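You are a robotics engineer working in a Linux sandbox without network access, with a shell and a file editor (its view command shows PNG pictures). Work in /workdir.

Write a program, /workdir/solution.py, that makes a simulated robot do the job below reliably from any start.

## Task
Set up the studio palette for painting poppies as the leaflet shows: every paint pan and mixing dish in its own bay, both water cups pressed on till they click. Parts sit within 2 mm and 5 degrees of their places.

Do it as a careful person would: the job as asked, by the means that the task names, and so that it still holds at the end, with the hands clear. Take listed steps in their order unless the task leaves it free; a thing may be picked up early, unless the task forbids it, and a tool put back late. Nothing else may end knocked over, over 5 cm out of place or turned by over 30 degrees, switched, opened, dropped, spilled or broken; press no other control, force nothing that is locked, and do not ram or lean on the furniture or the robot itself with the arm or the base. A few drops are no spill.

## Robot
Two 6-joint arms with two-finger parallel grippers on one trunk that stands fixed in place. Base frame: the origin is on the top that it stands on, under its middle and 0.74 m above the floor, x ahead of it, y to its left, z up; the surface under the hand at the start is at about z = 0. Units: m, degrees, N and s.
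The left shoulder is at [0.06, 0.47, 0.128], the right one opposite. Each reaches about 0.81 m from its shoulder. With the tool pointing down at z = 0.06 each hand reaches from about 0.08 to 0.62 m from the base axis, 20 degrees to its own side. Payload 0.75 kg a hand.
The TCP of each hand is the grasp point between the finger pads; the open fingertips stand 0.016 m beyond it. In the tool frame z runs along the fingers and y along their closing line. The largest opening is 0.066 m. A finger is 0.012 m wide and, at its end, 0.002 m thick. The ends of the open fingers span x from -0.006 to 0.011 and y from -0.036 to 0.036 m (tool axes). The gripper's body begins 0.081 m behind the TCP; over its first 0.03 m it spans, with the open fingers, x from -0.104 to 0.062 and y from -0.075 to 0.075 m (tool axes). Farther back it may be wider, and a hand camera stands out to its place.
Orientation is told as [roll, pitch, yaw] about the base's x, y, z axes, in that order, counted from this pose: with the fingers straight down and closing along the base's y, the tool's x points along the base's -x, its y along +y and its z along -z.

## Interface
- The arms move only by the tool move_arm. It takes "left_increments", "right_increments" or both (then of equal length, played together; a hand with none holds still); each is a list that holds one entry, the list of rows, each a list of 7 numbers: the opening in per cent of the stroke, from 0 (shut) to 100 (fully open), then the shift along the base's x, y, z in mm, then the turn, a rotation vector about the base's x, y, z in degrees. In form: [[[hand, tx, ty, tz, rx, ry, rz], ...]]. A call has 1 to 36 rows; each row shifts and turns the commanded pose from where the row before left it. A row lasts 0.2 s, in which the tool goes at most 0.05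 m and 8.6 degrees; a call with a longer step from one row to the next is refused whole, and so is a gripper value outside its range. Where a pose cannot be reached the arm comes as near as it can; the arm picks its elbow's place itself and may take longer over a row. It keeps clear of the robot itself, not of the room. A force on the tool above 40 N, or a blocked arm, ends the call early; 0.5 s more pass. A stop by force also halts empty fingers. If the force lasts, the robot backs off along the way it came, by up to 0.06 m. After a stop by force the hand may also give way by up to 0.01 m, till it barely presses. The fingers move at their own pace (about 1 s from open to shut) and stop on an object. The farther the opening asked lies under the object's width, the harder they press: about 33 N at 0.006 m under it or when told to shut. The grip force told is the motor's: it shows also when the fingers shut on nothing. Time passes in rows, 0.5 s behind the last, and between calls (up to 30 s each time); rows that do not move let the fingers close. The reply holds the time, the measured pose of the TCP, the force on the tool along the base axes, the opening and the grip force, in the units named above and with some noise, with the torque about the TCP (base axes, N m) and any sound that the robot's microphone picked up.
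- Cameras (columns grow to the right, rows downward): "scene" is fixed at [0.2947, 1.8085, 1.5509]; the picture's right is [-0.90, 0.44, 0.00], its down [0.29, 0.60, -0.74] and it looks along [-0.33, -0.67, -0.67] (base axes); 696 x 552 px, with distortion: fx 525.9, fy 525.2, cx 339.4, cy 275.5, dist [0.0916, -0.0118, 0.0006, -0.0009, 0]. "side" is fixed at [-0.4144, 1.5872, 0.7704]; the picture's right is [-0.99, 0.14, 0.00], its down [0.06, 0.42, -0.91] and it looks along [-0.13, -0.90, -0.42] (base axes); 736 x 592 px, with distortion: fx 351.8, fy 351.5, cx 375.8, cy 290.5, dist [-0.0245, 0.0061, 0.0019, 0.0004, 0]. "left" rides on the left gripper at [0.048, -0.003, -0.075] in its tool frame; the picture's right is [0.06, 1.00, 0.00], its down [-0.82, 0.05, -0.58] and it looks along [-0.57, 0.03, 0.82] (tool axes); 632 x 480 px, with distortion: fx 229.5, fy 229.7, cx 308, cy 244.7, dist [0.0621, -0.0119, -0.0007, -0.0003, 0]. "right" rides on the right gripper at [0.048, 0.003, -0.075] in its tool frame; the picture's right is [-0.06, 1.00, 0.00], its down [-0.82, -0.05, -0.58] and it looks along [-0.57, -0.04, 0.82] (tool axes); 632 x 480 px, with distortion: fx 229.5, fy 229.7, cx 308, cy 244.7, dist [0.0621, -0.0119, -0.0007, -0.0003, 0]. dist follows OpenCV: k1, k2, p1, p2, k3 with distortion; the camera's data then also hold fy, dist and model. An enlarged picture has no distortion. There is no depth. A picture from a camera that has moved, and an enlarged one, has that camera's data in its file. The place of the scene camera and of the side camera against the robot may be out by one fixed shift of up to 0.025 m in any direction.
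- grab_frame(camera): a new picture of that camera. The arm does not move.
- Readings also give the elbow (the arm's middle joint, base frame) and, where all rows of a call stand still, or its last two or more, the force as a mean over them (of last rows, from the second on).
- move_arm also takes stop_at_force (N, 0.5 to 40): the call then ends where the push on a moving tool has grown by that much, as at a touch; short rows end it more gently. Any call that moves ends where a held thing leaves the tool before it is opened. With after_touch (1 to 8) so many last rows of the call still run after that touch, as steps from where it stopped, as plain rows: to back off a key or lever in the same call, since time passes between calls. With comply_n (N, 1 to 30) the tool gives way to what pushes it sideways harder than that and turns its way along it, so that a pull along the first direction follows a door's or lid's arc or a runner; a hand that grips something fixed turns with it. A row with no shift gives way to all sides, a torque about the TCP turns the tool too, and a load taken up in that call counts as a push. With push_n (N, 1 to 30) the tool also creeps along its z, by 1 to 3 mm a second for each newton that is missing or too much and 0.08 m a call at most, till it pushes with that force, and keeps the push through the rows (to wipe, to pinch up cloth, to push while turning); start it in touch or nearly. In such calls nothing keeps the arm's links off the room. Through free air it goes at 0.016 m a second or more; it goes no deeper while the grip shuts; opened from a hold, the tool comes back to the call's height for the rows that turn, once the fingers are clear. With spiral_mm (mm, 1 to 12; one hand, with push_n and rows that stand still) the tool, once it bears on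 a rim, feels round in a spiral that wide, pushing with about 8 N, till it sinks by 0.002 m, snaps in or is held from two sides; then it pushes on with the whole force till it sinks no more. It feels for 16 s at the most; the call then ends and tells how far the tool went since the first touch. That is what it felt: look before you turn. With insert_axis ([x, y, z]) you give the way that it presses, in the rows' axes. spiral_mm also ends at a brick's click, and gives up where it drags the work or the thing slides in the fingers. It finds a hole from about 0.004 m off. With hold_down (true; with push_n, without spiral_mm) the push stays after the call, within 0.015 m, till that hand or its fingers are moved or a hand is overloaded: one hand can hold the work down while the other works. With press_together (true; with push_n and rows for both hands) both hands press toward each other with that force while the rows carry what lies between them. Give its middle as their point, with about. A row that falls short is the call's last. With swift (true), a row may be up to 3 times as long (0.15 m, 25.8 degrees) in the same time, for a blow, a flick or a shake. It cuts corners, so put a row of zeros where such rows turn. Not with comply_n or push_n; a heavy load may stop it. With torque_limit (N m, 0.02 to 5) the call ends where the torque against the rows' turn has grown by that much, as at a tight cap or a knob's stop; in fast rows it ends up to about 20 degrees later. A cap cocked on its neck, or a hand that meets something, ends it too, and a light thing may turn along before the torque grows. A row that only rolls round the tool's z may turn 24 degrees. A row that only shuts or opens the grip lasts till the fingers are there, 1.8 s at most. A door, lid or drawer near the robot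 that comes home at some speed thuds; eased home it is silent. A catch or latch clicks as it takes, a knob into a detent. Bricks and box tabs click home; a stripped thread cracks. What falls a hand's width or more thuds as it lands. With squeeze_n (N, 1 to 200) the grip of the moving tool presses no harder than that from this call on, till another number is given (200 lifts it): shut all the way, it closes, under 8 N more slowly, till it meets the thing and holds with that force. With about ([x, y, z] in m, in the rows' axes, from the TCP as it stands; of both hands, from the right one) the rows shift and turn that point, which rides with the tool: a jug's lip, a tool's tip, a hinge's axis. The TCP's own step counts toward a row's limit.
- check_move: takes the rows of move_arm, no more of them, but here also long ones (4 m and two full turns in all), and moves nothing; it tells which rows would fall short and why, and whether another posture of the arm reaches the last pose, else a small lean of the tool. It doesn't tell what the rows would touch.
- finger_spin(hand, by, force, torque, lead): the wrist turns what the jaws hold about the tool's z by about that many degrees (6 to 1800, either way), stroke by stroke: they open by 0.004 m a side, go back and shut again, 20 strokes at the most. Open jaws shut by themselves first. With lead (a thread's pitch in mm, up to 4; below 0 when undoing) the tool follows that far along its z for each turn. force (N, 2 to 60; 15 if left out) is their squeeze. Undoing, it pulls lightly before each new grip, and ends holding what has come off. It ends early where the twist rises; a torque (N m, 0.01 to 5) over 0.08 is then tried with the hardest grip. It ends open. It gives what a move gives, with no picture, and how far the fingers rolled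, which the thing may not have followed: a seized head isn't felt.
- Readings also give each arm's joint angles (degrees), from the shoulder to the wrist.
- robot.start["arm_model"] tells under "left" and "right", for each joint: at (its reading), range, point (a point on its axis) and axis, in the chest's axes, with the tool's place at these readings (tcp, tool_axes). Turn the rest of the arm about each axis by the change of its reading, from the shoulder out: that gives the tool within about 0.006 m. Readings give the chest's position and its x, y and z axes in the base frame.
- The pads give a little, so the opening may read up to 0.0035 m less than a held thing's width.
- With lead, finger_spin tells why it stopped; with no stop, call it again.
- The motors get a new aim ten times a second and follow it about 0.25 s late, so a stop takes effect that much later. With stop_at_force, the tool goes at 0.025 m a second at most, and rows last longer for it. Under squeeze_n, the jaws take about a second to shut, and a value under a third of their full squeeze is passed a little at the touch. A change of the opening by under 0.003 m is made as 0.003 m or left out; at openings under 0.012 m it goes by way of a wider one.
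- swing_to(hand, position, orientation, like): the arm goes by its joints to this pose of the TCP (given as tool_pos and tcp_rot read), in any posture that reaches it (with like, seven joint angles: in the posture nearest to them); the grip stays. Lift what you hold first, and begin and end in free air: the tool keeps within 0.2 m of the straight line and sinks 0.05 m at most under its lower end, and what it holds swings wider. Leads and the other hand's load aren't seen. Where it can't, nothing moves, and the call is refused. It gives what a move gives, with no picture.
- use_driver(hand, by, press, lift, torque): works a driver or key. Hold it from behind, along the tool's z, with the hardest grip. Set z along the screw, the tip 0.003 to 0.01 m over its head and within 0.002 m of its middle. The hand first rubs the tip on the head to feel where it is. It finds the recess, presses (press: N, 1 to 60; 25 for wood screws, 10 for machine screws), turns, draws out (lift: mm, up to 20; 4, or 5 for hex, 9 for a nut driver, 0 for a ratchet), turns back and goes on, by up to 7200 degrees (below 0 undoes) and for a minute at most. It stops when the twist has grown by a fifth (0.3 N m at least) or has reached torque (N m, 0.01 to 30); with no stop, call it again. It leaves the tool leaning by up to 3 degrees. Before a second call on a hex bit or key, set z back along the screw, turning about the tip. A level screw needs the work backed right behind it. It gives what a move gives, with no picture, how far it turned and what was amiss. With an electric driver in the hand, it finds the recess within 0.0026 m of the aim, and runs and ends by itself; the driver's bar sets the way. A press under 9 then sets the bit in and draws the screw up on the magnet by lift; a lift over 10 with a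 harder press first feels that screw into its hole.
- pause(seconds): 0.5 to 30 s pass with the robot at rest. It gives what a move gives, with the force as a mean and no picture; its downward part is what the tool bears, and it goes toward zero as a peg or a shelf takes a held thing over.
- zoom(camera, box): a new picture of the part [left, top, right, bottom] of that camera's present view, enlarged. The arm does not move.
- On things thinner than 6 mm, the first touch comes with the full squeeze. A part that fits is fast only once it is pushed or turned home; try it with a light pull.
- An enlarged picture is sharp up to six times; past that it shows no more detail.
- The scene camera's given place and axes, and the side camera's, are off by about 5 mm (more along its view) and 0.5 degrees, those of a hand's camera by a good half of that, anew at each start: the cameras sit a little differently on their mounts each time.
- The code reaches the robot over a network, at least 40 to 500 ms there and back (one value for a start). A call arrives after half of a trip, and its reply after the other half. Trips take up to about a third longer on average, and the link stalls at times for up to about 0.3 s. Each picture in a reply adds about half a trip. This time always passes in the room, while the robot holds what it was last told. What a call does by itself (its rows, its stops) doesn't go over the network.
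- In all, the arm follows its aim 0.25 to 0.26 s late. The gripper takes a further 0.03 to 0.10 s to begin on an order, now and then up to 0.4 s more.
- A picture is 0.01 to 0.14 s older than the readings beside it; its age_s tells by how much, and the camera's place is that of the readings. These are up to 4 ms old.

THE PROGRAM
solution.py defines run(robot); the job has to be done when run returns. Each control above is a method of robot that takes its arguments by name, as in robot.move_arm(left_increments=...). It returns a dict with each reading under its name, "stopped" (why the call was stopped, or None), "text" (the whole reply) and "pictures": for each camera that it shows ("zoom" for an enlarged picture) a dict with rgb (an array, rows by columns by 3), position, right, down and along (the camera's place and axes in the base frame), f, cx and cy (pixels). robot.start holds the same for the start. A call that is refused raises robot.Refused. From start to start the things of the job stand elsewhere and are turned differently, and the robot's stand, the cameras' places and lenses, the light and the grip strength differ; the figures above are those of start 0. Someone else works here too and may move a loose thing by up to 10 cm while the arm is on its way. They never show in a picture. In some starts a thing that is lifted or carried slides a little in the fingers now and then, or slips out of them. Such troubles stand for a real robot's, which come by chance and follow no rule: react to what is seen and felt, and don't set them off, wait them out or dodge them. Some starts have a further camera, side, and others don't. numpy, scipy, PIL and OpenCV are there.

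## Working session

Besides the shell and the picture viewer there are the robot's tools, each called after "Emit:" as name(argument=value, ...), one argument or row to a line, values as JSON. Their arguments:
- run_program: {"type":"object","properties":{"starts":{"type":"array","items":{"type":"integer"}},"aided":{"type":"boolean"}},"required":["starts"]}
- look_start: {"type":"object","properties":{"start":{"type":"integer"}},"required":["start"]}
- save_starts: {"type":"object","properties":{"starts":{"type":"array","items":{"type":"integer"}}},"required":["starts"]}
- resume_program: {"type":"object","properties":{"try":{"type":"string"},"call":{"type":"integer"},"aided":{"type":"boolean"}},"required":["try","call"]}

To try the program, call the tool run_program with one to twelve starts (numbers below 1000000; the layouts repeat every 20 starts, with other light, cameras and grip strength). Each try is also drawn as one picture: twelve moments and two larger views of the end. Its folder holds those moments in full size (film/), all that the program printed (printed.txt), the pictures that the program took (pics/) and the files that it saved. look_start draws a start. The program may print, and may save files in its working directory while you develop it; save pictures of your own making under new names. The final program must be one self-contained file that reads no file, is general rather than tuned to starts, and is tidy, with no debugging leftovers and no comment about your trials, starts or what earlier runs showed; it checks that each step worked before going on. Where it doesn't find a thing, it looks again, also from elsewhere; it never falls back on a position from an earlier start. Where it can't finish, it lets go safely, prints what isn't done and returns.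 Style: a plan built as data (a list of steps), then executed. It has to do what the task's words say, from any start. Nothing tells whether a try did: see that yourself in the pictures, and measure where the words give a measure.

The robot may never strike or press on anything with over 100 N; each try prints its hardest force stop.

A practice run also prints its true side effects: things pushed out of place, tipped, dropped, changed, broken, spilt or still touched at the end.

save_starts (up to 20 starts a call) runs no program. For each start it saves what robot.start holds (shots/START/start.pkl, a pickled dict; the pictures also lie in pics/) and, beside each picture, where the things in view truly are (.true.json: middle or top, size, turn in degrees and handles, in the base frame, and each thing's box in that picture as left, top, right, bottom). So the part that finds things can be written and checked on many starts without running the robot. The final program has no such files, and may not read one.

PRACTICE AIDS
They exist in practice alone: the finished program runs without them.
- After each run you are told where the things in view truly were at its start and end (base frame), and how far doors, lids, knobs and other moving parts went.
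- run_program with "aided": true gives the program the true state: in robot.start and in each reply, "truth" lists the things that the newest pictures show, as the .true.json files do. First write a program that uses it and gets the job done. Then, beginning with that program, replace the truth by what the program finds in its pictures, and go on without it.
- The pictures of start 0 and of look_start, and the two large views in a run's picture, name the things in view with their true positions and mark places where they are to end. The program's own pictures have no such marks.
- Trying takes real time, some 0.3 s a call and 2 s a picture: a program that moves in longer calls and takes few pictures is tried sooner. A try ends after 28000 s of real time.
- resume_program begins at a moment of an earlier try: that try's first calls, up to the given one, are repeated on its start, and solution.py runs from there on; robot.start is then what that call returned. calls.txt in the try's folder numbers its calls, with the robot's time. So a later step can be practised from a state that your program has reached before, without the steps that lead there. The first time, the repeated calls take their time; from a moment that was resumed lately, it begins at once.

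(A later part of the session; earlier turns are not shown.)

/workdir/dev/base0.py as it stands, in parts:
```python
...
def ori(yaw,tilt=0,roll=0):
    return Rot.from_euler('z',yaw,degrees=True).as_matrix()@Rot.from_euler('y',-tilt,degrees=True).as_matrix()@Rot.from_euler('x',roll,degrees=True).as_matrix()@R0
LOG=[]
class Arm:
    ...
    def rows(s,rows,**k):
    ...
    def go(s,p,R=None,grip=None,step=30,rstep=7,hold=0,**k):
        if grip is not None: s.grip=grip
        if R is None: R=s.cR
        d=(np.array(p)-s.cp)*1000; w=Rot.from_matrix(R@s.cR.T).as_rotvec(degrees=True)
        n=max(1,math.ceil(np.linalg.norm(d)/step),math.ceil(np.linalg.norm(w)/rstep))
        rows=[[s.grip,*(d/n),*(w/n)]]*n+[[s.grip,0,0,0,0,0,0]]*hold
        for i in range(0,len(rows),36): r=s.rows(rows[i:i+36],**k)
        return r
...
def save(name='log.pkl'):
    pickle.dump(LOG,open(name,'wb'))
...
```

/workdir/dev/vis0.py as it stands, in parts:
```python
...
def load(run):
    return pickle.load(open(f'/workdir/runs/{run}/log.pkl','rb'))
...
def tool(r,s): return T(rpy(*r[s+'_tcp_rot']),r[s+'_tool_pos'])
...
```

View /workdir/start0/pics/000_scene.png

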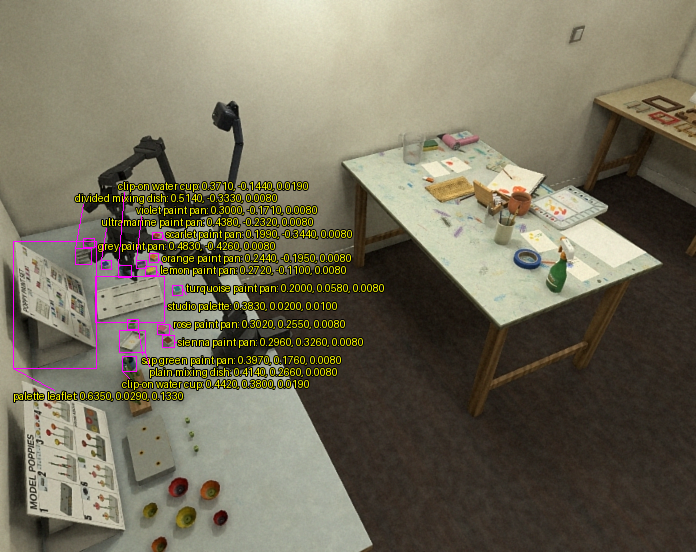

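```bash
cd /workdir; ls shots/0 shots/0/pics runs/004_start6/pics | head -80; python3 - <<'E'
import json,glob
for s in range(20):
    D={}
    for f in glob.glob(f'shots/{s}/pics/*.true.json'):
        j=json.load(open(f))
        if s==0 and 'scene' in f: print(str(j)[:1500])
        break
E
```

```text
runs/004_start6/pics:
000_left.json
000_left.png
000_right.json
000_right.png
000_scene.json
000_scene.png
000_side.json
000_side.png
003_left.json
003_left.png
004_zoom.json
004_zoom.png
006_zoom.json
006_zoom.png
007_zoom.json
007_zoom.png
008_zoom.json
008_zoom.png
009_zoom.json
009_zoom.png
010_zoom.json
010_zoom.png
011_zoom.json
011_zoom.png
014_left.json
014_left.png
015_zoom.json
015_zoom.png
016_zoom.json
016_zoom.png
017_zoom.json
017_zoom.png
018_zoom.json
018_zoom.png
019_zoom.json
019_zoom.png
020_zoom.json
020_zoom.png
021_zoom.json
021_zoom.png
024_left.json
024_left.png
025_zoom.json
025_zoom.png
026_zoom.json
026_zoom.png
027_zoom.json
027_zoom.png
028_zoom.json
028_zoom.png
029_zoom.json
029_zoom.png
030_zoom.json
030_zoom.png
031_zoom.json
031_zoom.png
035_left.json
035_left.png
036_zoom.json
036_zoom.png
039_left.json
039_left.png
040_zoom.json
040_zoom.png
042_left.json
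042_left.png
043_zoom.json
043_zoom.png
046_left.json
046_left.png
047_zoom.json
047_zoom.png
049_right.json
049_right.png
050_zoom.json
050_zoom.png
053_right.json
053_right.png
054_zoom.json
```

View /workdir/start0/pics/000_left.png

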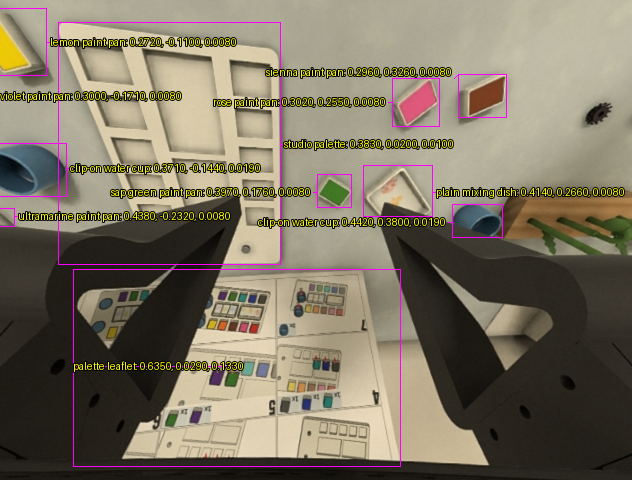

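```bash
cd /workdir; ls shots/0 shots/0/pics; python3 - <<'E'
import json,glob,pickle
j=json.load(open('shots/0/pics/000_scene.true.json')); print(str(j)[:1200])
ALL={}
for s in range(20):
    D={}
    for f in sorted(glob.glob(f'shots/{s}/pics/*.true.json')):
        j=json.load(open(f))
        L=j if isinstance(j,list) else j.get('things',j)
        for t in L:
            k=[k for k in t if k in('middle','top','centre','center','position')]
            D[(t['name'],tuple(round(x,2) for x in t[k[0]][:2]))]=t
    ALL[s]=list(D.values())
    print(s,len(D))
pickle.dump(ALL,open('dev/layouts.pkl','wb'))
E
```

```text
shots/0:
pics
start.pkl

shots/0/pics:
000_left.json
000_left.png
000_left.true.json
000_right.json
000_right.png
000_right.true.json
000_scene.json
000_scene.png
000_scene.true.json
000_side.json
000_side.png
000_side.true.json
{'time_s': 0.0, 'things': [{'name': 'studio palette', 'centre': [0.383, 0.02, 0.01], 'size': [0.246, 0.176, 0.02], 'yaw': -2.0, 'tilt': 0, 'foot_top_z': [0.0, 0.02], 'box': [95, 276, 164, 322]}, {'name': 'scarlet paint pan', 'centre': [0.199, -0.344, 0.008], 'size': [0.026, 0.036, 0.016], 'yaw': -144.0, 'tilt': 0, 'foot_top_z': [0.0, 0.016], 'box': [152, 232, 162, 239]}, {'name': 'rose paint pan', 'centre': [0.302, 0.255, 0.008], 'size': [0.026, 0.036, 0.016], 'yaw': 39.0, 'tilt': 0, 'foot_top_z': [0.0, 0.016], 'box': [157, 324, 169, 334]}, {'name': 'sienna paint pan', 'centre': [0.296, 0.326, 0.008], 'size': [0.026, 0.036, 0.016], 'yaw': 23.0, 'tilt': 0, 'foot_top_z': [0.0, 0.016], 'box': [162, 335, 174, 347]}, {'name': 'orange paint pan', 'centre': [0.244, -0.195, 0.008], 'size': [0.026, 0.036, 0.016], 'yaw': -149.0, 'tilt': 0, 'foot_top_z': [0.0, 0.016], 'box': [149, 253, 158, 262]}, {'name': 'lemon paint pan', 'centre': [0.272,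 -0.11, 0.008], 'size': [0.026, 0.036, 0.016], 'yaw': -76.0, 'tilt': 0, 'foot_top_z': [0.0, 0.016], 'box': [145, 266, 156, 275]}, {'name': 'grey paint pan', 'centre': [0.483, -0.426, 0.008], 'size': [0.026, 0.036, 0.016], 'yaw': -149.0, 'tilt': 0, 'foot_t
0 16
1 16
2 16
3 16
4 16
5 16
6 16
7 16
8 16
9 16
10 16
11 16
12 16
13 16
14 16
15 16
16 16
17 16
18 16
19 16
```

```bash
cd /workdir; cat > dev/laymap.py <<'E'
import pickle,numpy as np,cv2
ALL=pickle.load(open('dev/layouts.pkl','rb'))
col={'scarlet':(220,30,30),'rose':(240,110,160),'sienna':(140,70,30),'orange':(250,140,0),'lemon':(240,220,0),'grey':(90,90,100),'ultramarine':(30,50,200),'turquoise':(20,180,180),'sap':(60,140,30),'violet':(120,40,160),'plain':(200,190,150),'divided':(150,140,100),'clip-on':(70,110,160),'studio':(180,180,180),'palette':(0,0,0)}
S=330
tiles=[]
for s in range(20):
    im=np.full((int(.85*S),int(1.3*S),3),255,np.uint8)
    f=lambda p:(int((0.6-p[1])*S),int((0.8-p[0])*S))
    for t in ALL[s]:
        c=np.array(t['centre'][:2]); a=np.radians(t['yaw']); R=np.array([[np.cos(a),-np.sin(a)],[np.sin(a),np.cos(a)]])
        P=[f(c+R@(np.array(t['size'][:2])/2*k)) for k in((1,1),(1,-1),(-1,-1),(-1,1))]
        n=t['name'].split()[0]
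        if n=='palette': cv2.polylines(im,[np.array(P)],True,(0,0,0))
        elif n=='clip-on': cv2.circle(im,f(c),int(.021*S),col[n],-1)
        else: cv2.fillPoly(im,[np.array(P)],col[n])
        if n=='studio':
            for y in(.04,-.04): cv2.circle(im,f(c+R@[.095,y]),3,(0,0,0),-1)
    for y in(.47,-.47):
        cv2.circle(im,f((.06,y)),4,(255,0,0),-1); cv2.circle(im,f((.06,y)),int(.59*S),(255,150,150),1)
    cv2.circle(im,f((0,0)),5,(0,0,0),-1)
    cv2.putText(im,str(s),(5,20),0,.7,(0,0,0),2); cv2.rectangle(im,(0,0),(im.shape[1]-1,im.shape[0]-1),(0,0,0))
    tiles.append(im)
cv2.imwrite('v/lay.png',np.vstack([np.hstack(tiles[i*4:i*4+4]) for i in range(5)])[...,::-1])
E
python3 dev/laymap.py
```

```text
Traceback (most recent call last):
  File "/workdir/dev/laymap.py", line 15, in <module>
    else: cv2.fillPoly(im,[np.array(P)],col[n])
                                        ~~~^^^
KeyError: 'long'
```

View /workdir/v/lay.png

```text
The path /workdir/v/lay.png does not exist. Please provide a valid path.
```

```bash
cd /workdir; python3 - <<'E'
import pickle
ALL=pickle.load(open('dev/layouts.pkl','rb'))
for s in ALL:
    print(s,[(t['name'],t['size'],t['centre'],t['yaw']) for t in ALL[s] if 'pan' not in t['name'] and 'cup' not in t['name'] and 'mixing dish' not in t['name']])
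import collections
print(collections.Counter((t['name'],tuple(t['size'])) for s in ALL for t in ALL[s]))
E
```

```text
0 [('studio palette', [0.246, 0.176, 0.02], [0.383, 0.02, 0.01], -2.0), ('palette leaflet', [0.42, 0.193, 0.265], [0.635, 0.029, 0.133], -89.0)]
1 [('studio palette', [0.246, 0.176, 0.02], [0.432, -0.019, 0.01], -87.0), ('palette leaflet', [0.42, 0.193, 0.265], [0.642, -0.015, 0.133], -90.0)]
2 [('studio palette', [0.246, 0.176, 0.02], [0.425, -0.256, 0.01], -92.0), ('long poppy stem', [0.016, 0.032, 0.174], [0.446, 0.336, 0.093], -90.0)]
3 [('studio palette', [0.246, 0.176, 0.02], [0.195, -0.014, 0.01], -170.0), ('palette leaflet', [0.42, 0.193, 0.265], [0.642, -0.011, 0.133], -92.0)]
4 [('studio palette', [0.246, 0.176, 0.02], [0.343, -0.036, 0.01], 8.0), ('palette leaflet', [0.42, 0.193, 0.265], [0.647, -0.059, 0.133], -90.0)]
5 [('studio palette', [0.246, 0.176, 0.02], [0.436, 0.004, 0.01], -88.0), ('palette leaflet', [0.42, 0.193, 0.265], [0.653, -0.011, 0.133], -90.0)]
6 [('studio palette', [0.246, 0.176, 0.02], [0.309, 0.02, 0.01], -2.0), ('palette leaflet', [0.42, 0.193, 0.265], [0.642, -0.015, 0.133], -90.0)]
7 [('studio palette', [0.246, 0.176, 0.02], [0.388, 0.071, 0.01], -178.0), ('medium poppy stem', [0.016, 0.032, 0.139], [0.446, 0.452, 0.076], -90.0)]
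8 [('studio palette', [0.246, 0.176, 0.02], [0.376, -0.011, 0.01], -90.0), ('palette leaflet', [0.42, 0.193, 0.265], [0.593, -0.034, 0.133], -89.0)]
9 [('studio palette', [0.246, 0.176, 0.02], [0.333, -0.008, 0.01], -89.0), ('palette leaflet', [0.42, 0.193, 0.265], [0.545, -0.083, 0.133], -90.0)]
10 [('studio palette', [0.246, 0.176, 0.02], [0.427, -0.051, 0.01], -97.0), ('palette leaflet', [0.42, 0.193, 0.265], [0.642, -0.015, 0.133], -90.0)]
11 [('studio palette', [0.246, 0.176, 0.02], [0.365, -0.001, 0.01], 173.0), ('palette leaflet', [0.42, 0.193, 0.265], [0.634, 0.06, 0.133], -92.0)]
12 [('studio palette', [0.246, 0.176, 0.02], [0.392, 0.002, 0.01], -178.0), ('palette leaflet', [0.42, 0.193, 0.265], [0.638, 0.027, 0.133], -88.0)]
13 [('studio palette', [0.246, 0.176, 0.02], [0.421, -0.021, 0.01], -84.0), ('palette leaflet', [0.42, 0.193, 0.265], [0.645, 0.009, 0.133], -88.0)]
14 [('studio palette', [0.246, 0.176, 0.02], [0.434, -0.065, 0.01], -87.0), ('palette leaflet', [0.42, 0.193, 0.265], [0.648, -0.019, 0.133], -90.0)]
15 [('studio palette', [0.246, 0.176, 0.02], [0.406, -0.018, 0.01], -86.0), ('palette leaflet', [0.42, 0.193, 0.265], [0.633, 0.051, 0.133], -91.0)]
16 [('studio palette', [0.246, 0.176, 0.02], [0.426, -0.064, 0.01], -95.0), ('palette leaflet', [0.42, 0.193, 0.265], [0.64, -0.014, 0.133], -90.0)]
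17 [('studio palette', [0.246, 0.176, 0.02], [0.444, -0.085, 0.01], -90.0), ('palette leaflet', [0.42, 0.193, 0.265], [0.642, -0.065, 0.133], -90.0)]
18 [('studio palette', [0.246, 0.176, 0.02], [0.43, -0.019, 0.01], -91.0), ('palette leaflet', [0.42, 0.193, 0.265], [0.637, -0.06, 0.133], -90.0)]
19 [('studio palette', [0.246, 0.176, 0.02], [0.364, 0.007, 0.01], 179.0), ('medium poppy stem', [0.016, 0.032, 0.139], [0.446, 0.452, 0.076], -90.0)]
Counter({('clip-on water cup', (0.042, 0.042, 0.038)): 40, ('studio palette', (0.246, 0.176, 0.02)): 20, ('scarlet paint pan', (0.026, 0.036, 0.016)): 20, ('rose paint pan', (0.026, 0.036, 0.016)): 20, ('sienna paint pan', (0.026, 0.036, 0.016)): 20, ('orange paint pan', (0.026, 0.036, 0.016)): 20, ('lemon paint pan', (0.026, 0.036, 0.016)): 20, ('grey paint pan', (0.026, 0.036, 0.016)): 20, ('ultramarine paint pan', (0.026, 0.036, 0.016)): 20, ('turquoise paint pan', (0.026, 0.036, 0.016)): 20, ('sap green paint pan', (0.026, 0.036, 0.016)): 20, ('violet paint pan', (0.026, 0.036, 0.016)): 20, ('plain mixing dish', (0.082, 0.056, 0.016)): 20, ('divided mixing dish', (0.082, 0.056, 0.016)): 20, ('palette leaflet', (0.42, 0.193, 0.265)): 17, ('medium poppy stem', (0.016, 0.032, 0.139)): 2, ('long poppy stem', (0.016, 0.032, 0.174)): 1})
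```

```bash
cd /workdir; sed -i "s/'palette':(0,0,0)}/'palette':(0,0,0),'long':(0,90,0),'medium':(0,90,0)}/" dev/laymap.py; python3 dev/laymap.py
```

```text
(no output)
```

View /workdir/v/lay.png

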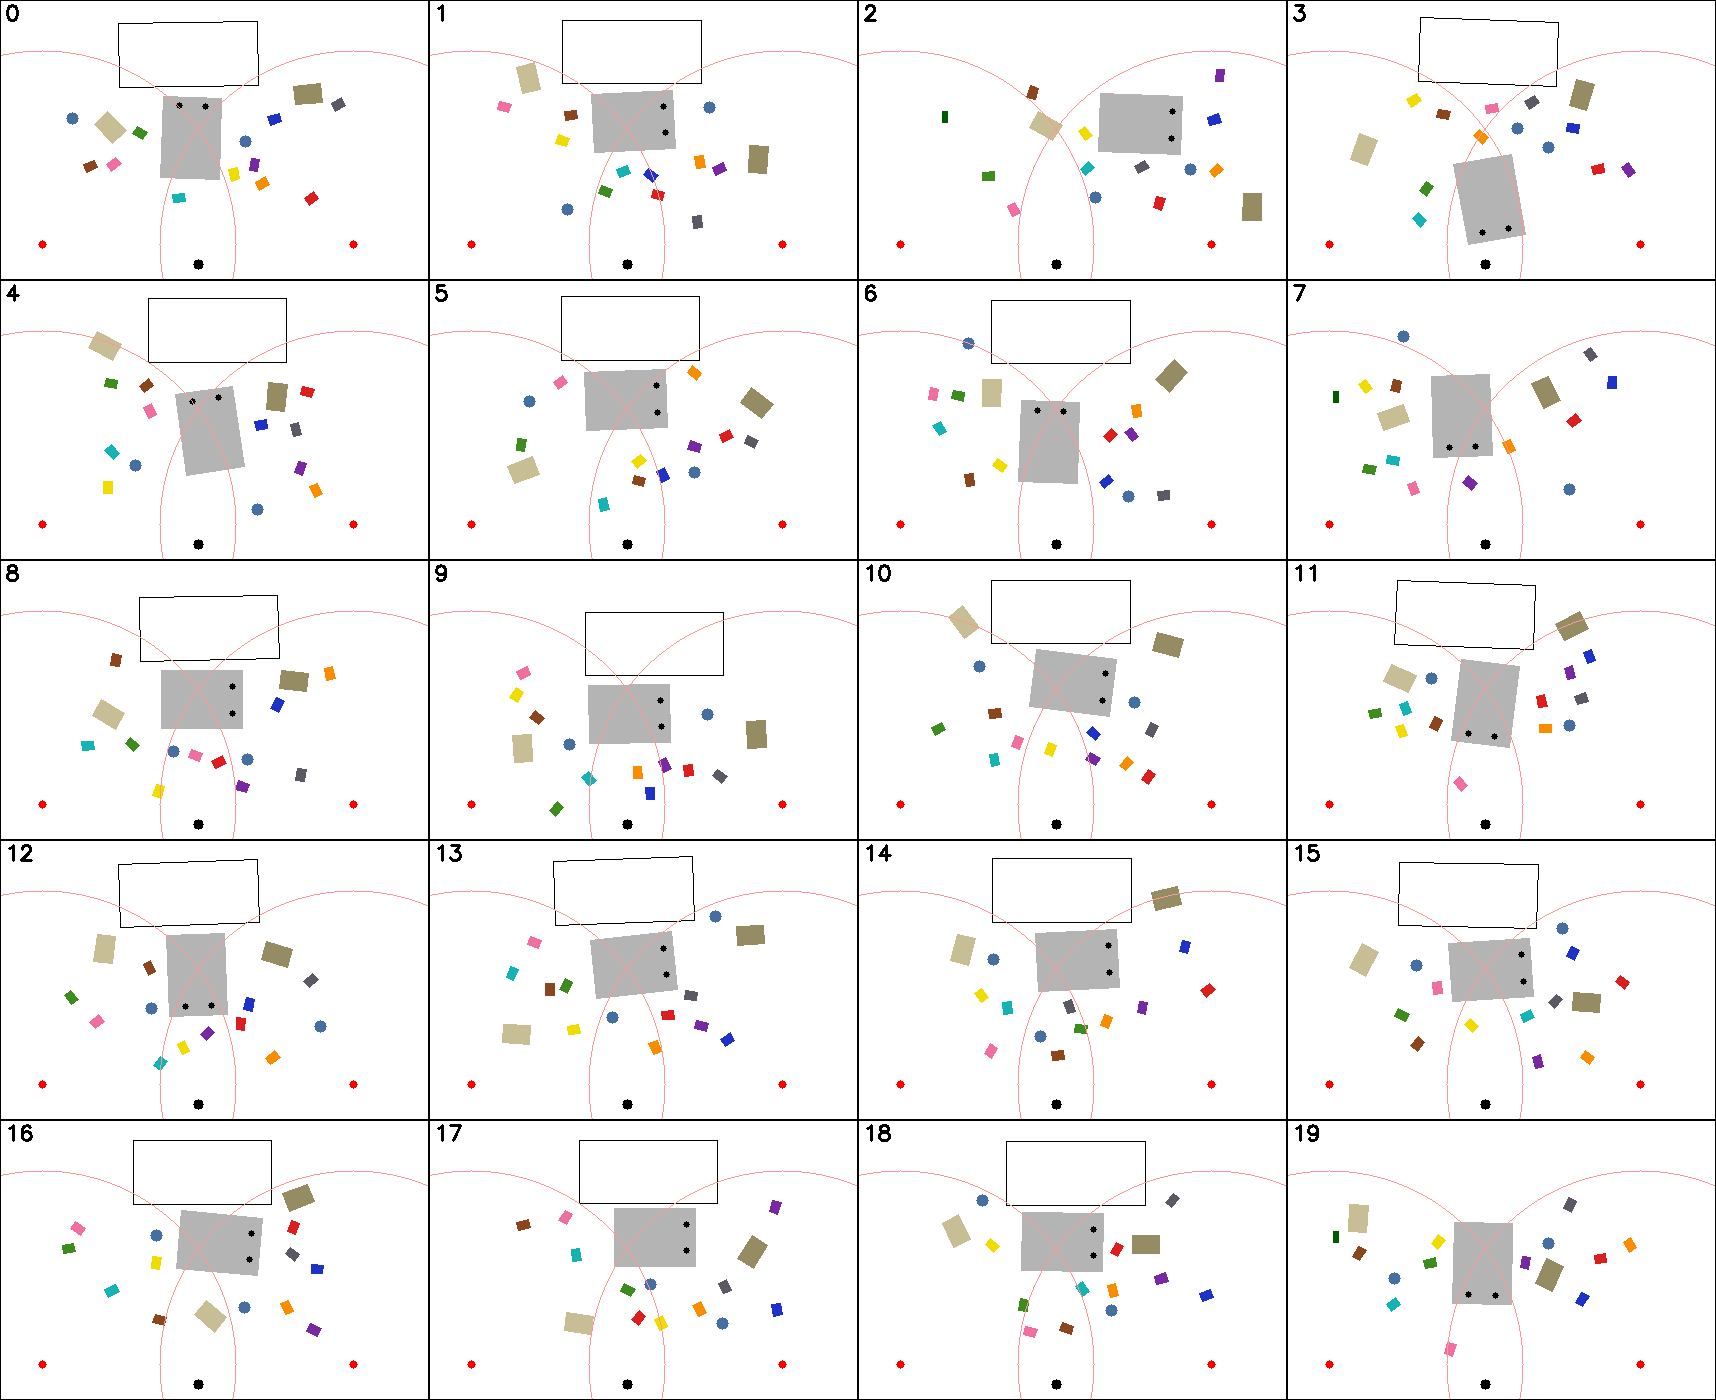

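```bash
cd /workdir; cat > dev/e3.py <<'E'
def T(R=np.eye(3),p=(0,0,0)):
    M=np.eye(4); M[:3,:3]=R; M[:3,3]=p; return M
def rz(a): c,s=np.cos(a),np.sin(a); return np.array([[c,-s,0],[s,c,0],[0,0,1]])
def ry(a): c,s=np.cos(a),np.sin(a); return np.array([[c,0,s],[0,1,0],[-s,0,c]])
def fk(q,sg,L3=0.1997):
    A=rz(q[0])@ry(q[1]); e=np.array([0.06,0.47*sg,0.128])+A@[0.05955,0,0.3]
    B=A@ry(q[2]); w=e+B[:,2]*0.3
    R=B@rz(q[3])@ry(q[4])@rz(q[5])
    return T(R,w+R[:,2]*L3)
def ik(M,sg,L3=0.1997):
    w=M[:3,3]-M[:3,2]*L3-[0.06,0.47*sg,0.128]; az=np.arctan2(w[1],w[0]); r=np.hypot(w[0],w[1]); d=np.hypot(r,w[2])
    L1=np.hypot(.05955,.3); dl=np.arctan2(.05955,.3); g=np.arctan2(r,w[2])
    a=g-np.arccos((L1*L1+d*d-.09)/(2*L1*d)); b=g+np.arccos((.09+d*d-L1*L1)/(.6*d))
    W=(rz(az)@ry(b)).T@M[:3,:3]
    return np.array([az,a-dl,b-a+dl,np.arctan2(W[1,2],W[0,2]),np.arccos(W[2,2]),np.arctan2(W[2,1],-W[2,0])])
def jgo(A,Q,tag=None,**k):
    sg=1 if A.side=='left' else -1
    M=T(A.cR,A.cp); rows=[]
    for q in Q:
        N=fk(q,sg); d=(N[:3,3]-M[:3,3])*1000; w=Rot.from_matrix(N[:3,:3]@M[:3,:3].T).as_rotvec(degrees=True)
        n=max(1,math.ceil(np.linalg.norm(d)/49),math.ceil(np.linalg.norm(w)/8.5))
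        rows+=[[A.grip,*(d/n),*(w/n)]]*n; M=N
    r=A.rows(rows,**k); LOG[-1]['tag']=tag; return r
def run(robot):
    t0=time.time()
    A=Arm(robot,'left'); B=Arm(robot,'right')
    B.go([0.28,-0.30,0.22],ori(0),hold=2)
    A.go([0.40,0.03,0.11],ori(-90,20),hold=2)
    q0=ik(T(A.cR,A.cp),1); D=np.radians
    rng=np.random.default_rng(0)
    for mode in range(8):
      for k in range(10):
        dq=D(rng.uniform(-.3,.3,6)); q=q0+dq
        a=D([0.6,2.0,1.2,1.5,1.5,1.5])*[1,1,-1,1,1,1]
        if mode==0: Q=[q-a*1.5]*3+[q-a*.75,q,q]
        if mode==1: Q=[q-a*1.5]*3+[q-a*1.5*f for f in np.linspace(.9,0,10)]
        if mode==2: Q=[q+a*f*(-1)**i for i,f in enumerate(np.linspace(1,0,14))]
        if mode==3: Q=[q+a*f*(-1)**i for i,f in enumerate(np.linspace(.7,0,12)) for _ in (0,1)]
        if mode==4: Q=[q+a*f*(-1)**i for i,f in enumerate(np.linspace(.7,0,34))]
        if mode==5: Q=[q-a*1.5]*3+[q-a*1.5*f*f for f in np.linspace(.9,0,6)]
        if mode==6: Q=[q-a*1.5]*4+[q,q]
        if mode==7: Q=[q-a*1.5]*3+[q-a*1.5*f for f in np.linspace(.8,0,5)]
        jgo(A,Q,('rep',mode)); robot.pause(seconds=1.0); jgo(A,[q],('after',mode))
        jgo(A,[q+D([0,x,0,0,0,0]) for x in (.3,.6,.9,1.2)],('down',mode))
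    print(time.time()-t0)
    save()
E
cat dev/base0.py dev/e3.py > solution.py
```

```text
(no output)
```

Emit:
run_program(
  starts=[8,11],
)

```text
start 8: the program ran to its end; ended at 589 s after 322 calls; force stops 0; side effects: none; picture: runs/007_start8/film.png
truly, at the start (base frame, m): studio palette middle [0.376, -0.011, 0.01], turned -90.0 degrees; scarlet paint pan middle [0.187, -0.064, 0.008], turned -152.0 degrees; rose paint pan middle [0.207, 0.007, 0.008], turned -20.0 degrees; sienna paint pan middle [0.496, 0.249, 0.008], turned -100.0 degrees; orange paint pan middle [0.456, -0.399, 0.008], turned 104.0 degrees; lemon paint pan middle [0.099, 0.119, 0.008], turned 73.0 degrees; grey paint pan middle [0.148, -0.312, 0.008], turned -99.0 degrees; ultramarine paint pan middle [0.361, -0.241, 0.008], turned -118.0 degrees; turquoise paint pan middle [0.237, 0.334, 0.008], turned 4.0 degrees; sap green paint pan middle [0.241, 0.199, 0.008], turned 138.0 degrees; violet paint pan middle [0.113, -0.135, 0.008], turned -17.0 degrees; plain mixing dish middle [0.332, 0.271, 0.008], turned 58.0 degrees; divided mixing dish middle [0.433, -0.29, 0.008], turned -96.0 degrees; clip-on water cup middle [0.196, -0.149, 0.019], turned -93.0 degrees; clip-on water cup middle [0.221, 0.073, 0.019], turned 174.0 degrees; palette leaflet middle [0.593, -0.034, 0.133], turned -89.0 degrees
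truly, at the end (base frame, m): studio palette middle [0.376, -0.011, 0.01], turned -90.0 degrees; scarlet paint pan middle [0.187, -0.064, 0.008], turned -152.0 degrees; rose paint pan middle [0.207, 0.007, 0.008], turned -20.0 degrees; sienna paint pan middle [0.496, 0.249, 0.008], turned -100.0 degrees; orange paint pan middle [0.456, -0.399, 0.008], turned 104.0 degrees; lemon paint pan middle [0.099, 0.119, 0.008], turned 73.0 degrees; grey paint pan middle [0.148, -0.312, 0.008], turned -99.0 degrees; ultramarine paint pan middle [0.361, -0.241, 0.008], turned -118.0 degrees; turquoise paint pan middle [0.237, 0.334, 0.008], turned 4.0 degrees; sap green paint pan middle [0.241, 0.199, 0.008], turned 138.0 degrees; violet paint pan middle [0.113, -0.135, 0.008], turned -17.0 degrees; plain mixing dish middle [0.332, 0.271, 0.008], turned 58.0 degrees; divided mixing dish middle [0.433, -0.29, 0.008], turned -96.0 degrees; clip-on water cup middle [0.196, -0.149, 0.019], turned -93.0 degrees; clip-on water cup middle [0.221, 0.073, 0.019], turned 174.0 degrees; palette leaflet middle [0.593, -0.034, 0.133], turned -89.0 degrees
285.0580804347992

start 11: the program ran to its end; ended at 591 s after 322 calls; force stops 0; side effects: none; picture: runs/007_start11/film.png
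truly, at the start (base frame, m): studio palette middle [0.365, -0.001, 0.01], turned 173.0 degrees; scarlet paint pan middle [0.372, -0.172, 0.008], turned -80.0 degrees; rose paint pan middle [0.121, 0.074, 0.008], turned -49.0 degrees; sienna paint pan middle [0.303, 0.149, 0.008], turned -112.0 degrees; orange paint pan middle [0.289, -0.183, 0.008], turned 0.0 degrees; lemon paint pan middle [0.282, 0.253, 0.008], turned -74.0 degrees; grey paint pan middle [0.379, -0.293, 0.008], turned 19.0 degrees; ultramarine paint pan middle [0.507, -0.317, 0.008], turned -67.0 degrees; turquoise paint pan middle [0.35, 0.24, 0.008], turned -71.0 degrees; sap green paint pan middle [0.335, 0.332, 0.008], turned 8.0 degrees; violet paint pan middle [0.459, -0.258, 0.008], turned -74.0 degrees; plain mixing dish middle [0.441, 0.258, 0.008], turned 65.0 degrees; divided mixing dish middle [0.599, -0.264, 0.008], turned 118.0 degrees; clip-on water cup middle [0.442, 0.163, 0.019], turned -92.0 degrees; clip-on water cup middle [0.299, -0.256, 0.019], turned -40.0 degrees; palette leaflet middle [0.634, 0.06, 0.133], turned -92.0 degrees
truly, at the end (base frame, m): studio palette middle [0.365, -0.001, 0.01], turned 173.0 degrees; scarlet paint pan middle [0.372, -0.172, 0.008], turned -80.0 degrees; rose paint pan middle [0.121, 0.074, 0.008], turned -49.0 degrees; sienna paint pan middle [0.303, 0.149, 0.008], turned -112.0 degrees; orange paint pan middle [0.289, -0.183, 0.008], turned 0.0 degrees; lemon paint pan middle [0.282, 0.253, 0.008], turned -74.0 degrees; grey paint pan middle [0.379, -0.293, 0.008], turned 19.0 degrees; ultramarine paint pan middle [0.507, -0.317, 0.008], turned -67.0 degrees; turquoise paint pan middle [0.35, 0.24, 0.008], turned -71.0 degrees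; sap green paint pan middle [0.335, 0.332, 0.008], turned 8.0 degrees; violet paint pan middle [0.459, -0.258, 0.008], turned -74.0 degrees; plain mixing dish middle [0.441, 0.258, 0.008], turned 65.0 degrees; divided mixing dish middle [0.599, -0.264, 0.008], turned 118.0 degrees; clip-on water cup middle [0.442, 0.163, 0.019], turned -92.0 degrees; clip-on water cup middle [0.299, -0.256, 0.019], turned -40.0 degrees; palette leaflet middle [0.634, 0.06, 0.133], turned -92.0 degrees
278.421710729599
```

```bash
cd /workdir; cat > dev/an6.py <<'E'
import sys; sys.path.insert(0,'dev')
from vis0 import *
np.set_printoptions(suppress=True,linewidth=250,precision=2)
for run in ('007_start8','007_start11'):
  L=[e for e in load(run) if e.get('tag')]
  for m in range(8):
   Pp=None
   for t in ('rep','after','down'):
    d=[e for e in L if e['tag']==(t,m)]
    E=np.degrees([ik(tool(e['r'],'left'),1)-ik(T(e['cR'],e['cp']),1) for e in d]); P=np.array([tool(e['r'],'left')[:3,3]-e['cp'] for e in d])*1000
    X=np.array([tool(e['r'],'left')[:3,3] for e in d])*1000
    print(run[-2:],m,f'{t:5s}','mean',E.mean(0),'sd',E.std(0),'Psd',P.std(0),*(('mv',(X-Pp).mean(0),(X-Pp).std(0)) if Pp is not None else ()))
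    Pp=X
E
python3 dev/an6.py
```

```text
t8 0 rep   mean [ 0.39 -0.03 -0.   -1.23  1.33  0.52] sd [0.06 0.09 0.15 0.11 0.14 0.14] Psd [0.31 0.3  0.29]
t8 0 after mean [ 0.4   0.03 -0.14 -1.21  1.42  0.54] sd [0.05 0.08 0.16 0.06 0.15 0.12] Psd [0.27 0.3  0.36] mv [ 0.29 -0.07  0.15] [0.08 0.15 0.09]
t8 0 down  mean [ 0.43 -0.17 -0.13 -1.14  1.35  0.71] sd [0.04 0.12 0.14 0.08 0.09 0.09] Psd [0.53 0.41 1.13] mv [ 0.31  0.51 -9.62] [0.49 0.32 0.85]
t8 1 rep   mean [ 0.41 -0.07  0.15 -1.47  1.12  0.87] sd [0.05 0.1  0.15 0.15 0.18 0.14] Psd [0.31 0.35 0.4 ]
t8 1 after mean [ 0.42 -0.02  0.04 -1.42  1.18  0.86] sd [0.05 0.12 0.17 0.15 0.2  0.16] Psd [0.36 0.36 0.36] mv [ 0.36 -0.01  0.06] [0.09 0.18 0.15]
t8 1 down  mean [ 0.45 -0.1  -0.09 -1.23  1.25  0.87] sd [0.05 0.14 0.16 0.15 0.13 0.24] Psd [0.37 0.48 1.09] mv [  0.46   0.65 -10.22] [0.44 0.44 0.91]
t8 2 rep   mean [ 0.58  1.   -0.18 -1.35  1.12  1.09] sd [0.05 0.06 0.17 0.06 0.15 0.09] Psd [0.63 0.58 0.85]
t8 2 after mean [ 0.59  0.97 -0.19 -1.36  1.13  1.11] sd [0.04 0.07 0.19 0.05 0.18 0.09] Psd [0.53 0.48 0.72] mv [ 0.04 -0.04  0.33] [0.18 0.14 0.22]
t8 2 down  mean [ 0.58 -0.08 -0.12 -1.29  0.93  1.11] sd [0.04 0.1  0.17 0.11 0.15 0.1 ] Psd [0.44 0.45 0.86] mv [ 0.37 -0.04 -1.73] [0.4  0.58 0.71]
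t8 3 rep   mean [ 0.6   0.61  0.28 -1.4   0.66  1.21] sd [0.04 0.09 0.12 0.11 0.21 0.13] Psd [0.8  0.32 0.51]
t8 3 after mean [ 0.6   0.58  0.29 -1.38  0.66  1.2 ] sd [0.05 0.09 0.16 0.1  0.25 0.13] Psd [0.69 0.32 0.48] mv [-0.02  0.03  0.19] [0.12 0.08 0.23]
t8 3 down  mean [ 0.6  -0.4   0.34 -1.23  0.52  1.19] sd [0.06 0.1  0.13 0.07 0.13 0.13] Psd [0.46 0.6  1.32] mv [ 0.49  0.26 -2.43] [0.34 0.64 1.46]
t8 4 rep   mean [ 0.64  0.71  0.65 -1.37  0.37  1.48] sd [0.03 0.09 0.17 0.09 0.15 0.14] Psd [0.32 0.47 0.83]
t8 4 after mean [ 0.64  0.68  0.63 -1.37  0.38  1.48] sd [0.04 0.1  0.15 0.06 0.15 0.12] Psd [0.32 0.37 0.74] mv [ 0.05 -0.1   0.42] [0.05 0.18 0.17]
t8 4 down  mean [ 0.64 -0.42  0.67 -1.39  0.17  1.55] sd [0.03 0.13 0.2  0.12 0.21 0.15] Psd [0.33 0.41 0.81] mv [ 0.32 -0.33 -1.03] [0.44 0.42 0.75]
t8 5 rep   mean [ 0.39 -0.61  1.6  -1.5  -0.26  1.44] sd [0.04 0.18 0.26 0.09 0.25 0.1 ] Psd [0.51 0.18 0.53]
t8 5 after mean [ 0.41 -0.55  1.51 -1.47 -0.22  1.46] sd [0.05 0.15 0.24 0.07 0.22 0.09] Psd [0.47 0.19 0.31] mv [ 0.4   0.02 -0.05] [0.24 0.24 0.37]
t8 5 down  mean [ 0.44 -0.77  1.39 -1.36 -0.23  1.6 ] sd [0.03 0.13 0.21 0.1  0.13 0.1 ] Psd [0.59 0.56 1.11] mv [ 0.55  0.36 -8.85] [0.26 0.62 1.13]
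t8 6 rep   mean [ 0.37 -0.78  1.83 -1.27 -0.37  1.22] sd [0.1  0.12 0.2  0.13 0.18 0.21] Psd [0.69 0.41 0.24]
t8 6 after mean [ 0.38 -0.73  1.71 -1.25 -0.31  1.2 ] sd [0.1  0.12 0.21 0.13 0.19 0.22] Psd [0.7  0.43 0.24] mv [ 0.28 -0.19  0.16] [0.04 0.05 0.05]
t8 6 down  mean [ 0.4  -0.93  1.69 -1.2  -0.46  1.4 ] sd [0.07 0.1  0.19 0.08 0.13 0.14] Psd [0.78 0.43 0.94] mv [ 0.43  0.21 -9.38] [0.41 0.45 1.03]
t8 7 rep   mean [ 0.33 -0.96  2.24 -1.51 -0.72  1.5 ] sd [0.07 0.17 0.29 0.19 0.24 0.21] Psd [0.47 0.51 0.83]
t8 7 after mean [ 0.32 -0.9   2.15 -1.42 -0.69  1.54] sd [0.07 0.16 0.28 0.14 0.24 0.19] Psd [0.47 0.42 0.8 ] mv [ 0.33 -0.05 -0.09] [0.17 0.14 0.18]
t8 7 down  mean [ 0.35 -1.08  2.04 -1.25 -0.68  1.67] sd [0.05 0.17 0.21 0.09 0.18 0.13] Psd [0.42 0.51 1.06] mv [ 0.54  0.55 -9.33] [0.45 0.44 1.42]
11 0 rep   mean [ 0.44 -0.13  0.17 -1.36  1.26  0.59] sd [0.1  0.11 0.29 0.12 0.34 0.16] Psd [0.73 0.89 1.38]
11 0 after mean [ 0.44 -0.1   0.11 -1.34  1.26  0.6 ] sd [0.09 0.11 0.28 0.15 0.34 0.16] Psd [0.74 0.83 1.29] mv [ 0.22 -0.14  0.04] [0.06 0.09 0.17]
11 0 down  mean [ 0.44 -0.22 -0.06 -1.13  1.23  0.74] sd [0.09 0.2  0.25 0.05 0.27 0.12] Psd [0.88 0.72 1.53] mv [ 0.73  0.2  -9.61] [0.44 0.5  1.65]
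11 1 rep   mean [ 0.38 -0.21  0.39 -1.44  0.96  0.88] sd [0.08 0.16 0.24 0.18 0.17 0.28] Psd [0.7  0.63 0.43]
11 1 after mean [ 0.4  -0.18  0.35 -1.41  0.92  0.9 ] sd [0.07 0.12 0.18 0.16 0.18 0.23] Psd [0.61 0.53 0.32] mv [ 0.37 -0.08 -0.02] [0.19 0.19 0.35]
11 1 down  mean [ 0.41 -0.37  0.25 -1.26  0.84  1.04] sd [0.06 0.18 0.15 0.1  0.15 0.21] Psd [0.5  0.32 1.24] mv [ 0.67  0.26 -9.14] [0.61 0.35 1.21]
11 2 rep   mean [ 0.51  0.91  0.   -1.31  0.91  1.16] sd [0.06 0.16 0.4  0.09 0.18 0.12] Psd [1.11 1.05 2.37]
11 2 after mean [ 0.49  0.88  0.   -1.28  0.9   1.12] sd [0.06 0.16 0.41 0.1  0.19 0.1 ] Psd [1.1  0.95 2.13] mv [ 0.   -0.05  0.3 ] [0.16 0.16 0.34]
11 2 down  mean [ 0.5  -0.17  0.13 -1.32  0.76  1.21] sd [0.05 0.18 0.27 0.06 0.14 0.14] Psd [0.78 0.67 1.06] mv [-0.12  0.1  -2.13] [0.67 0.49 1.87]
11 3 rep   mean [ 0.53  0.49  0.59 -1.36  0.42  1.27] sd [0.07 0.18 0.31 0.11 0.27 0.23] Psd [0.52 0.71 1.25]
11 3 after mean [ 0.53  0.46  0.61 -1.37  0.39  1.26] sd [0.07 0.16 0.3  0.1  0.25 0.22] Psd [0.44 0.73 1.28] mv [ 0.02 -0.01  0.18] [0.14 0.1  0.18]
11 3 down  mean [ 0.52 -0.37  0.68 -1.35  0.31  1.3 ] sd [0.07 0.16 0.22 0.07 0.22 0.15] Psd [0.52 1.01 1.64] mv [-0.11  0.19 -3.9 ] [0.25 0.53 2.06]
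11 4 rep   mean [ 0.61  0.56  0.83 -1.42  0.13  1.6 ] sd [0.06 0.07 0.11 0.1  0.23 0.18] Psd [0.63 0.34 0.75]
11 4 after mean [ 0.61  0.54  0.83 -1.41  0.13  1.6 ] sd [0.06 0.08 0.12 0.11 0.21 0.17] Psd [0.57 0.32 0.64] mv [ 0.01 -0.    0.2 ] [0.11 0.11 0.18]
11 4 down  mean [ 0.61 -0.52  0.94 -1.37 -0.03  1.56] sd [0.07 0.1  0.22 0.09 0.24 0.16] Psd [0.4  0.55 0.92] mv [ 0.08  0.12 -1.9 ] [0.51 0.58 1.06]
11 5 rep   mean [ 0.37 -0.75  1.91 -1.58 -0.59  1.4 ] sd [0.11 0.14 0.21 0.11 0.21 0.15] Psd [0.77 0.39 0.63]
11 5 after mean [ 0.38 -0.68  1.78 -1.57 -0.53  1.4 ] sd [0.11 0.14 0.25 0.1  0.23 0.16] Psd [0.79 0.38 0.5 ] mv [ 0.32 -0.18  0.05] [0.19 0.17 0.32]
11 5 down  mean [ 0.43 -0.74  1.69 -1.33 -0.4   1.57] sd [0.11 0.17 0.22 0.07 0.17 0.16] Psd [0.88 0.56 1.23] mv [  0.39   1.18 -10.75] [0.34 0.35 1.5 ]
11 6 rep   mean [ 0.47 -0.87  2.05 -1.48 -0.51  1.55] sd [0.14 0.19 0.27 0.13 0.2  0.22] Psd [1.21 0.73 1.02]
11 6 after mean [ 0.47 -0.81  1.91 -1.44 -0.45  1.56] sd [0.13 0.17 0.27 0.12 0.2  0.2 ] Psd [1.21 0.76 1.06] mv [ 0.34 -0.2   0.16] [0.09 0.12 0.14]
11 6 down  mean [ 0.44 -0.9   1.82 -1.28 -0.57  1.62] sd [0.11 0.16 0.23 0.1  0.21 0.11] Psd [0.94 0.89 1.18] mv [  0.32  -0.01 -10.14] [0.46 0.48 1.22]
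11 7 rep   mean [ 0.29 -1.15  2.66 -1.46 -1.09  1.47] sd [0.11 0.16 0.31 0.07 0.35 0.14] Psd [0.75 0.57 1.01]
11 7 after mean [ 0.31 -1.07  2.55 -1.38 -1.04  1.5 ] sd [0.1  0.16 0.32 0.07 0.34 0.11] Psd [0.83 0.58 0.97] mv [ 0.46 -0.01 -0.15] [0.26 0.23 0.42]
11 7 down  mean [ 0.34 -1.15  2.41 -1.28 -0.94  1.65] sd [0.06 0.16 0.3  0.14 0.2  0.16] Psd [0.81 0.61 1.2 ] mv [  0.29   0.64 -10.09] [0.27 0.75 0.61]
```

```bash
cd /workdir; ls runs/004_start6/pics/*.png | tail -32 | xargs -n1 basename | tr '\n' ' '; cat dev/mont.py; python3 dev/mont.py v/a.png 3 runs/004_start6/pics/{035_left,036_zoom,040_zoom,043_zoom,047_zoom,050_zoom,054_zoom,015_zoom,026_zoom}.png
```

```text
014_left.png 015_zoom.png 016_zoom.png 017_zoom.png 018_zoom.png 019_zoom.png 020_zoom.png 021_zoom.png 024_left.png 025_zoom.png 026_zoom.png 027_zoom.png 028_zoom.png 029_zoom.png 030_zoom.png 031_zoom.png 035_left.png 036_zoom.png 039_left.png 040_zoom.png 042_left.png 043_zoom.png 046_left.png 047_zoom.png 049_right.png 050_zoom.png 053_right.png 054_zoom.png 056_right.png 057_zoom.png 062_right.png 063_zoom.png import sys
from PIL import Image, ImageDraw
def mont(files,out,cols=3,W=632,H=480,rot=False):
    rows=(len(files)+cols-1)//cols
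    M=Image.new('RGB',(W*cols,H*rows))
    for i,f in enumerate(files):
        im=(Image.open(f) if isinstance(f,str) else Image.fromarray(f)).convert('RGB')
        s=min(W/im.width,H/im.height)
        if abs(s-1)>0.01: im=im.resize((int(im.width*s),int(im.height*s)),Image.LANCZOS)
        if rot: im=im.rotate(180)
        if isinstance(f,str): ImageDraw.Draw(im).text((3,3),f.split('/')[-1],fill=(255,0,0))
        M.paste(im,((i%cols)*W,(i//cols)*H))
    M.save(out)
if __name__=='__main__':
    mont(sys.argv[3:],sys.argv[1],int(sys.argv[2]))
```

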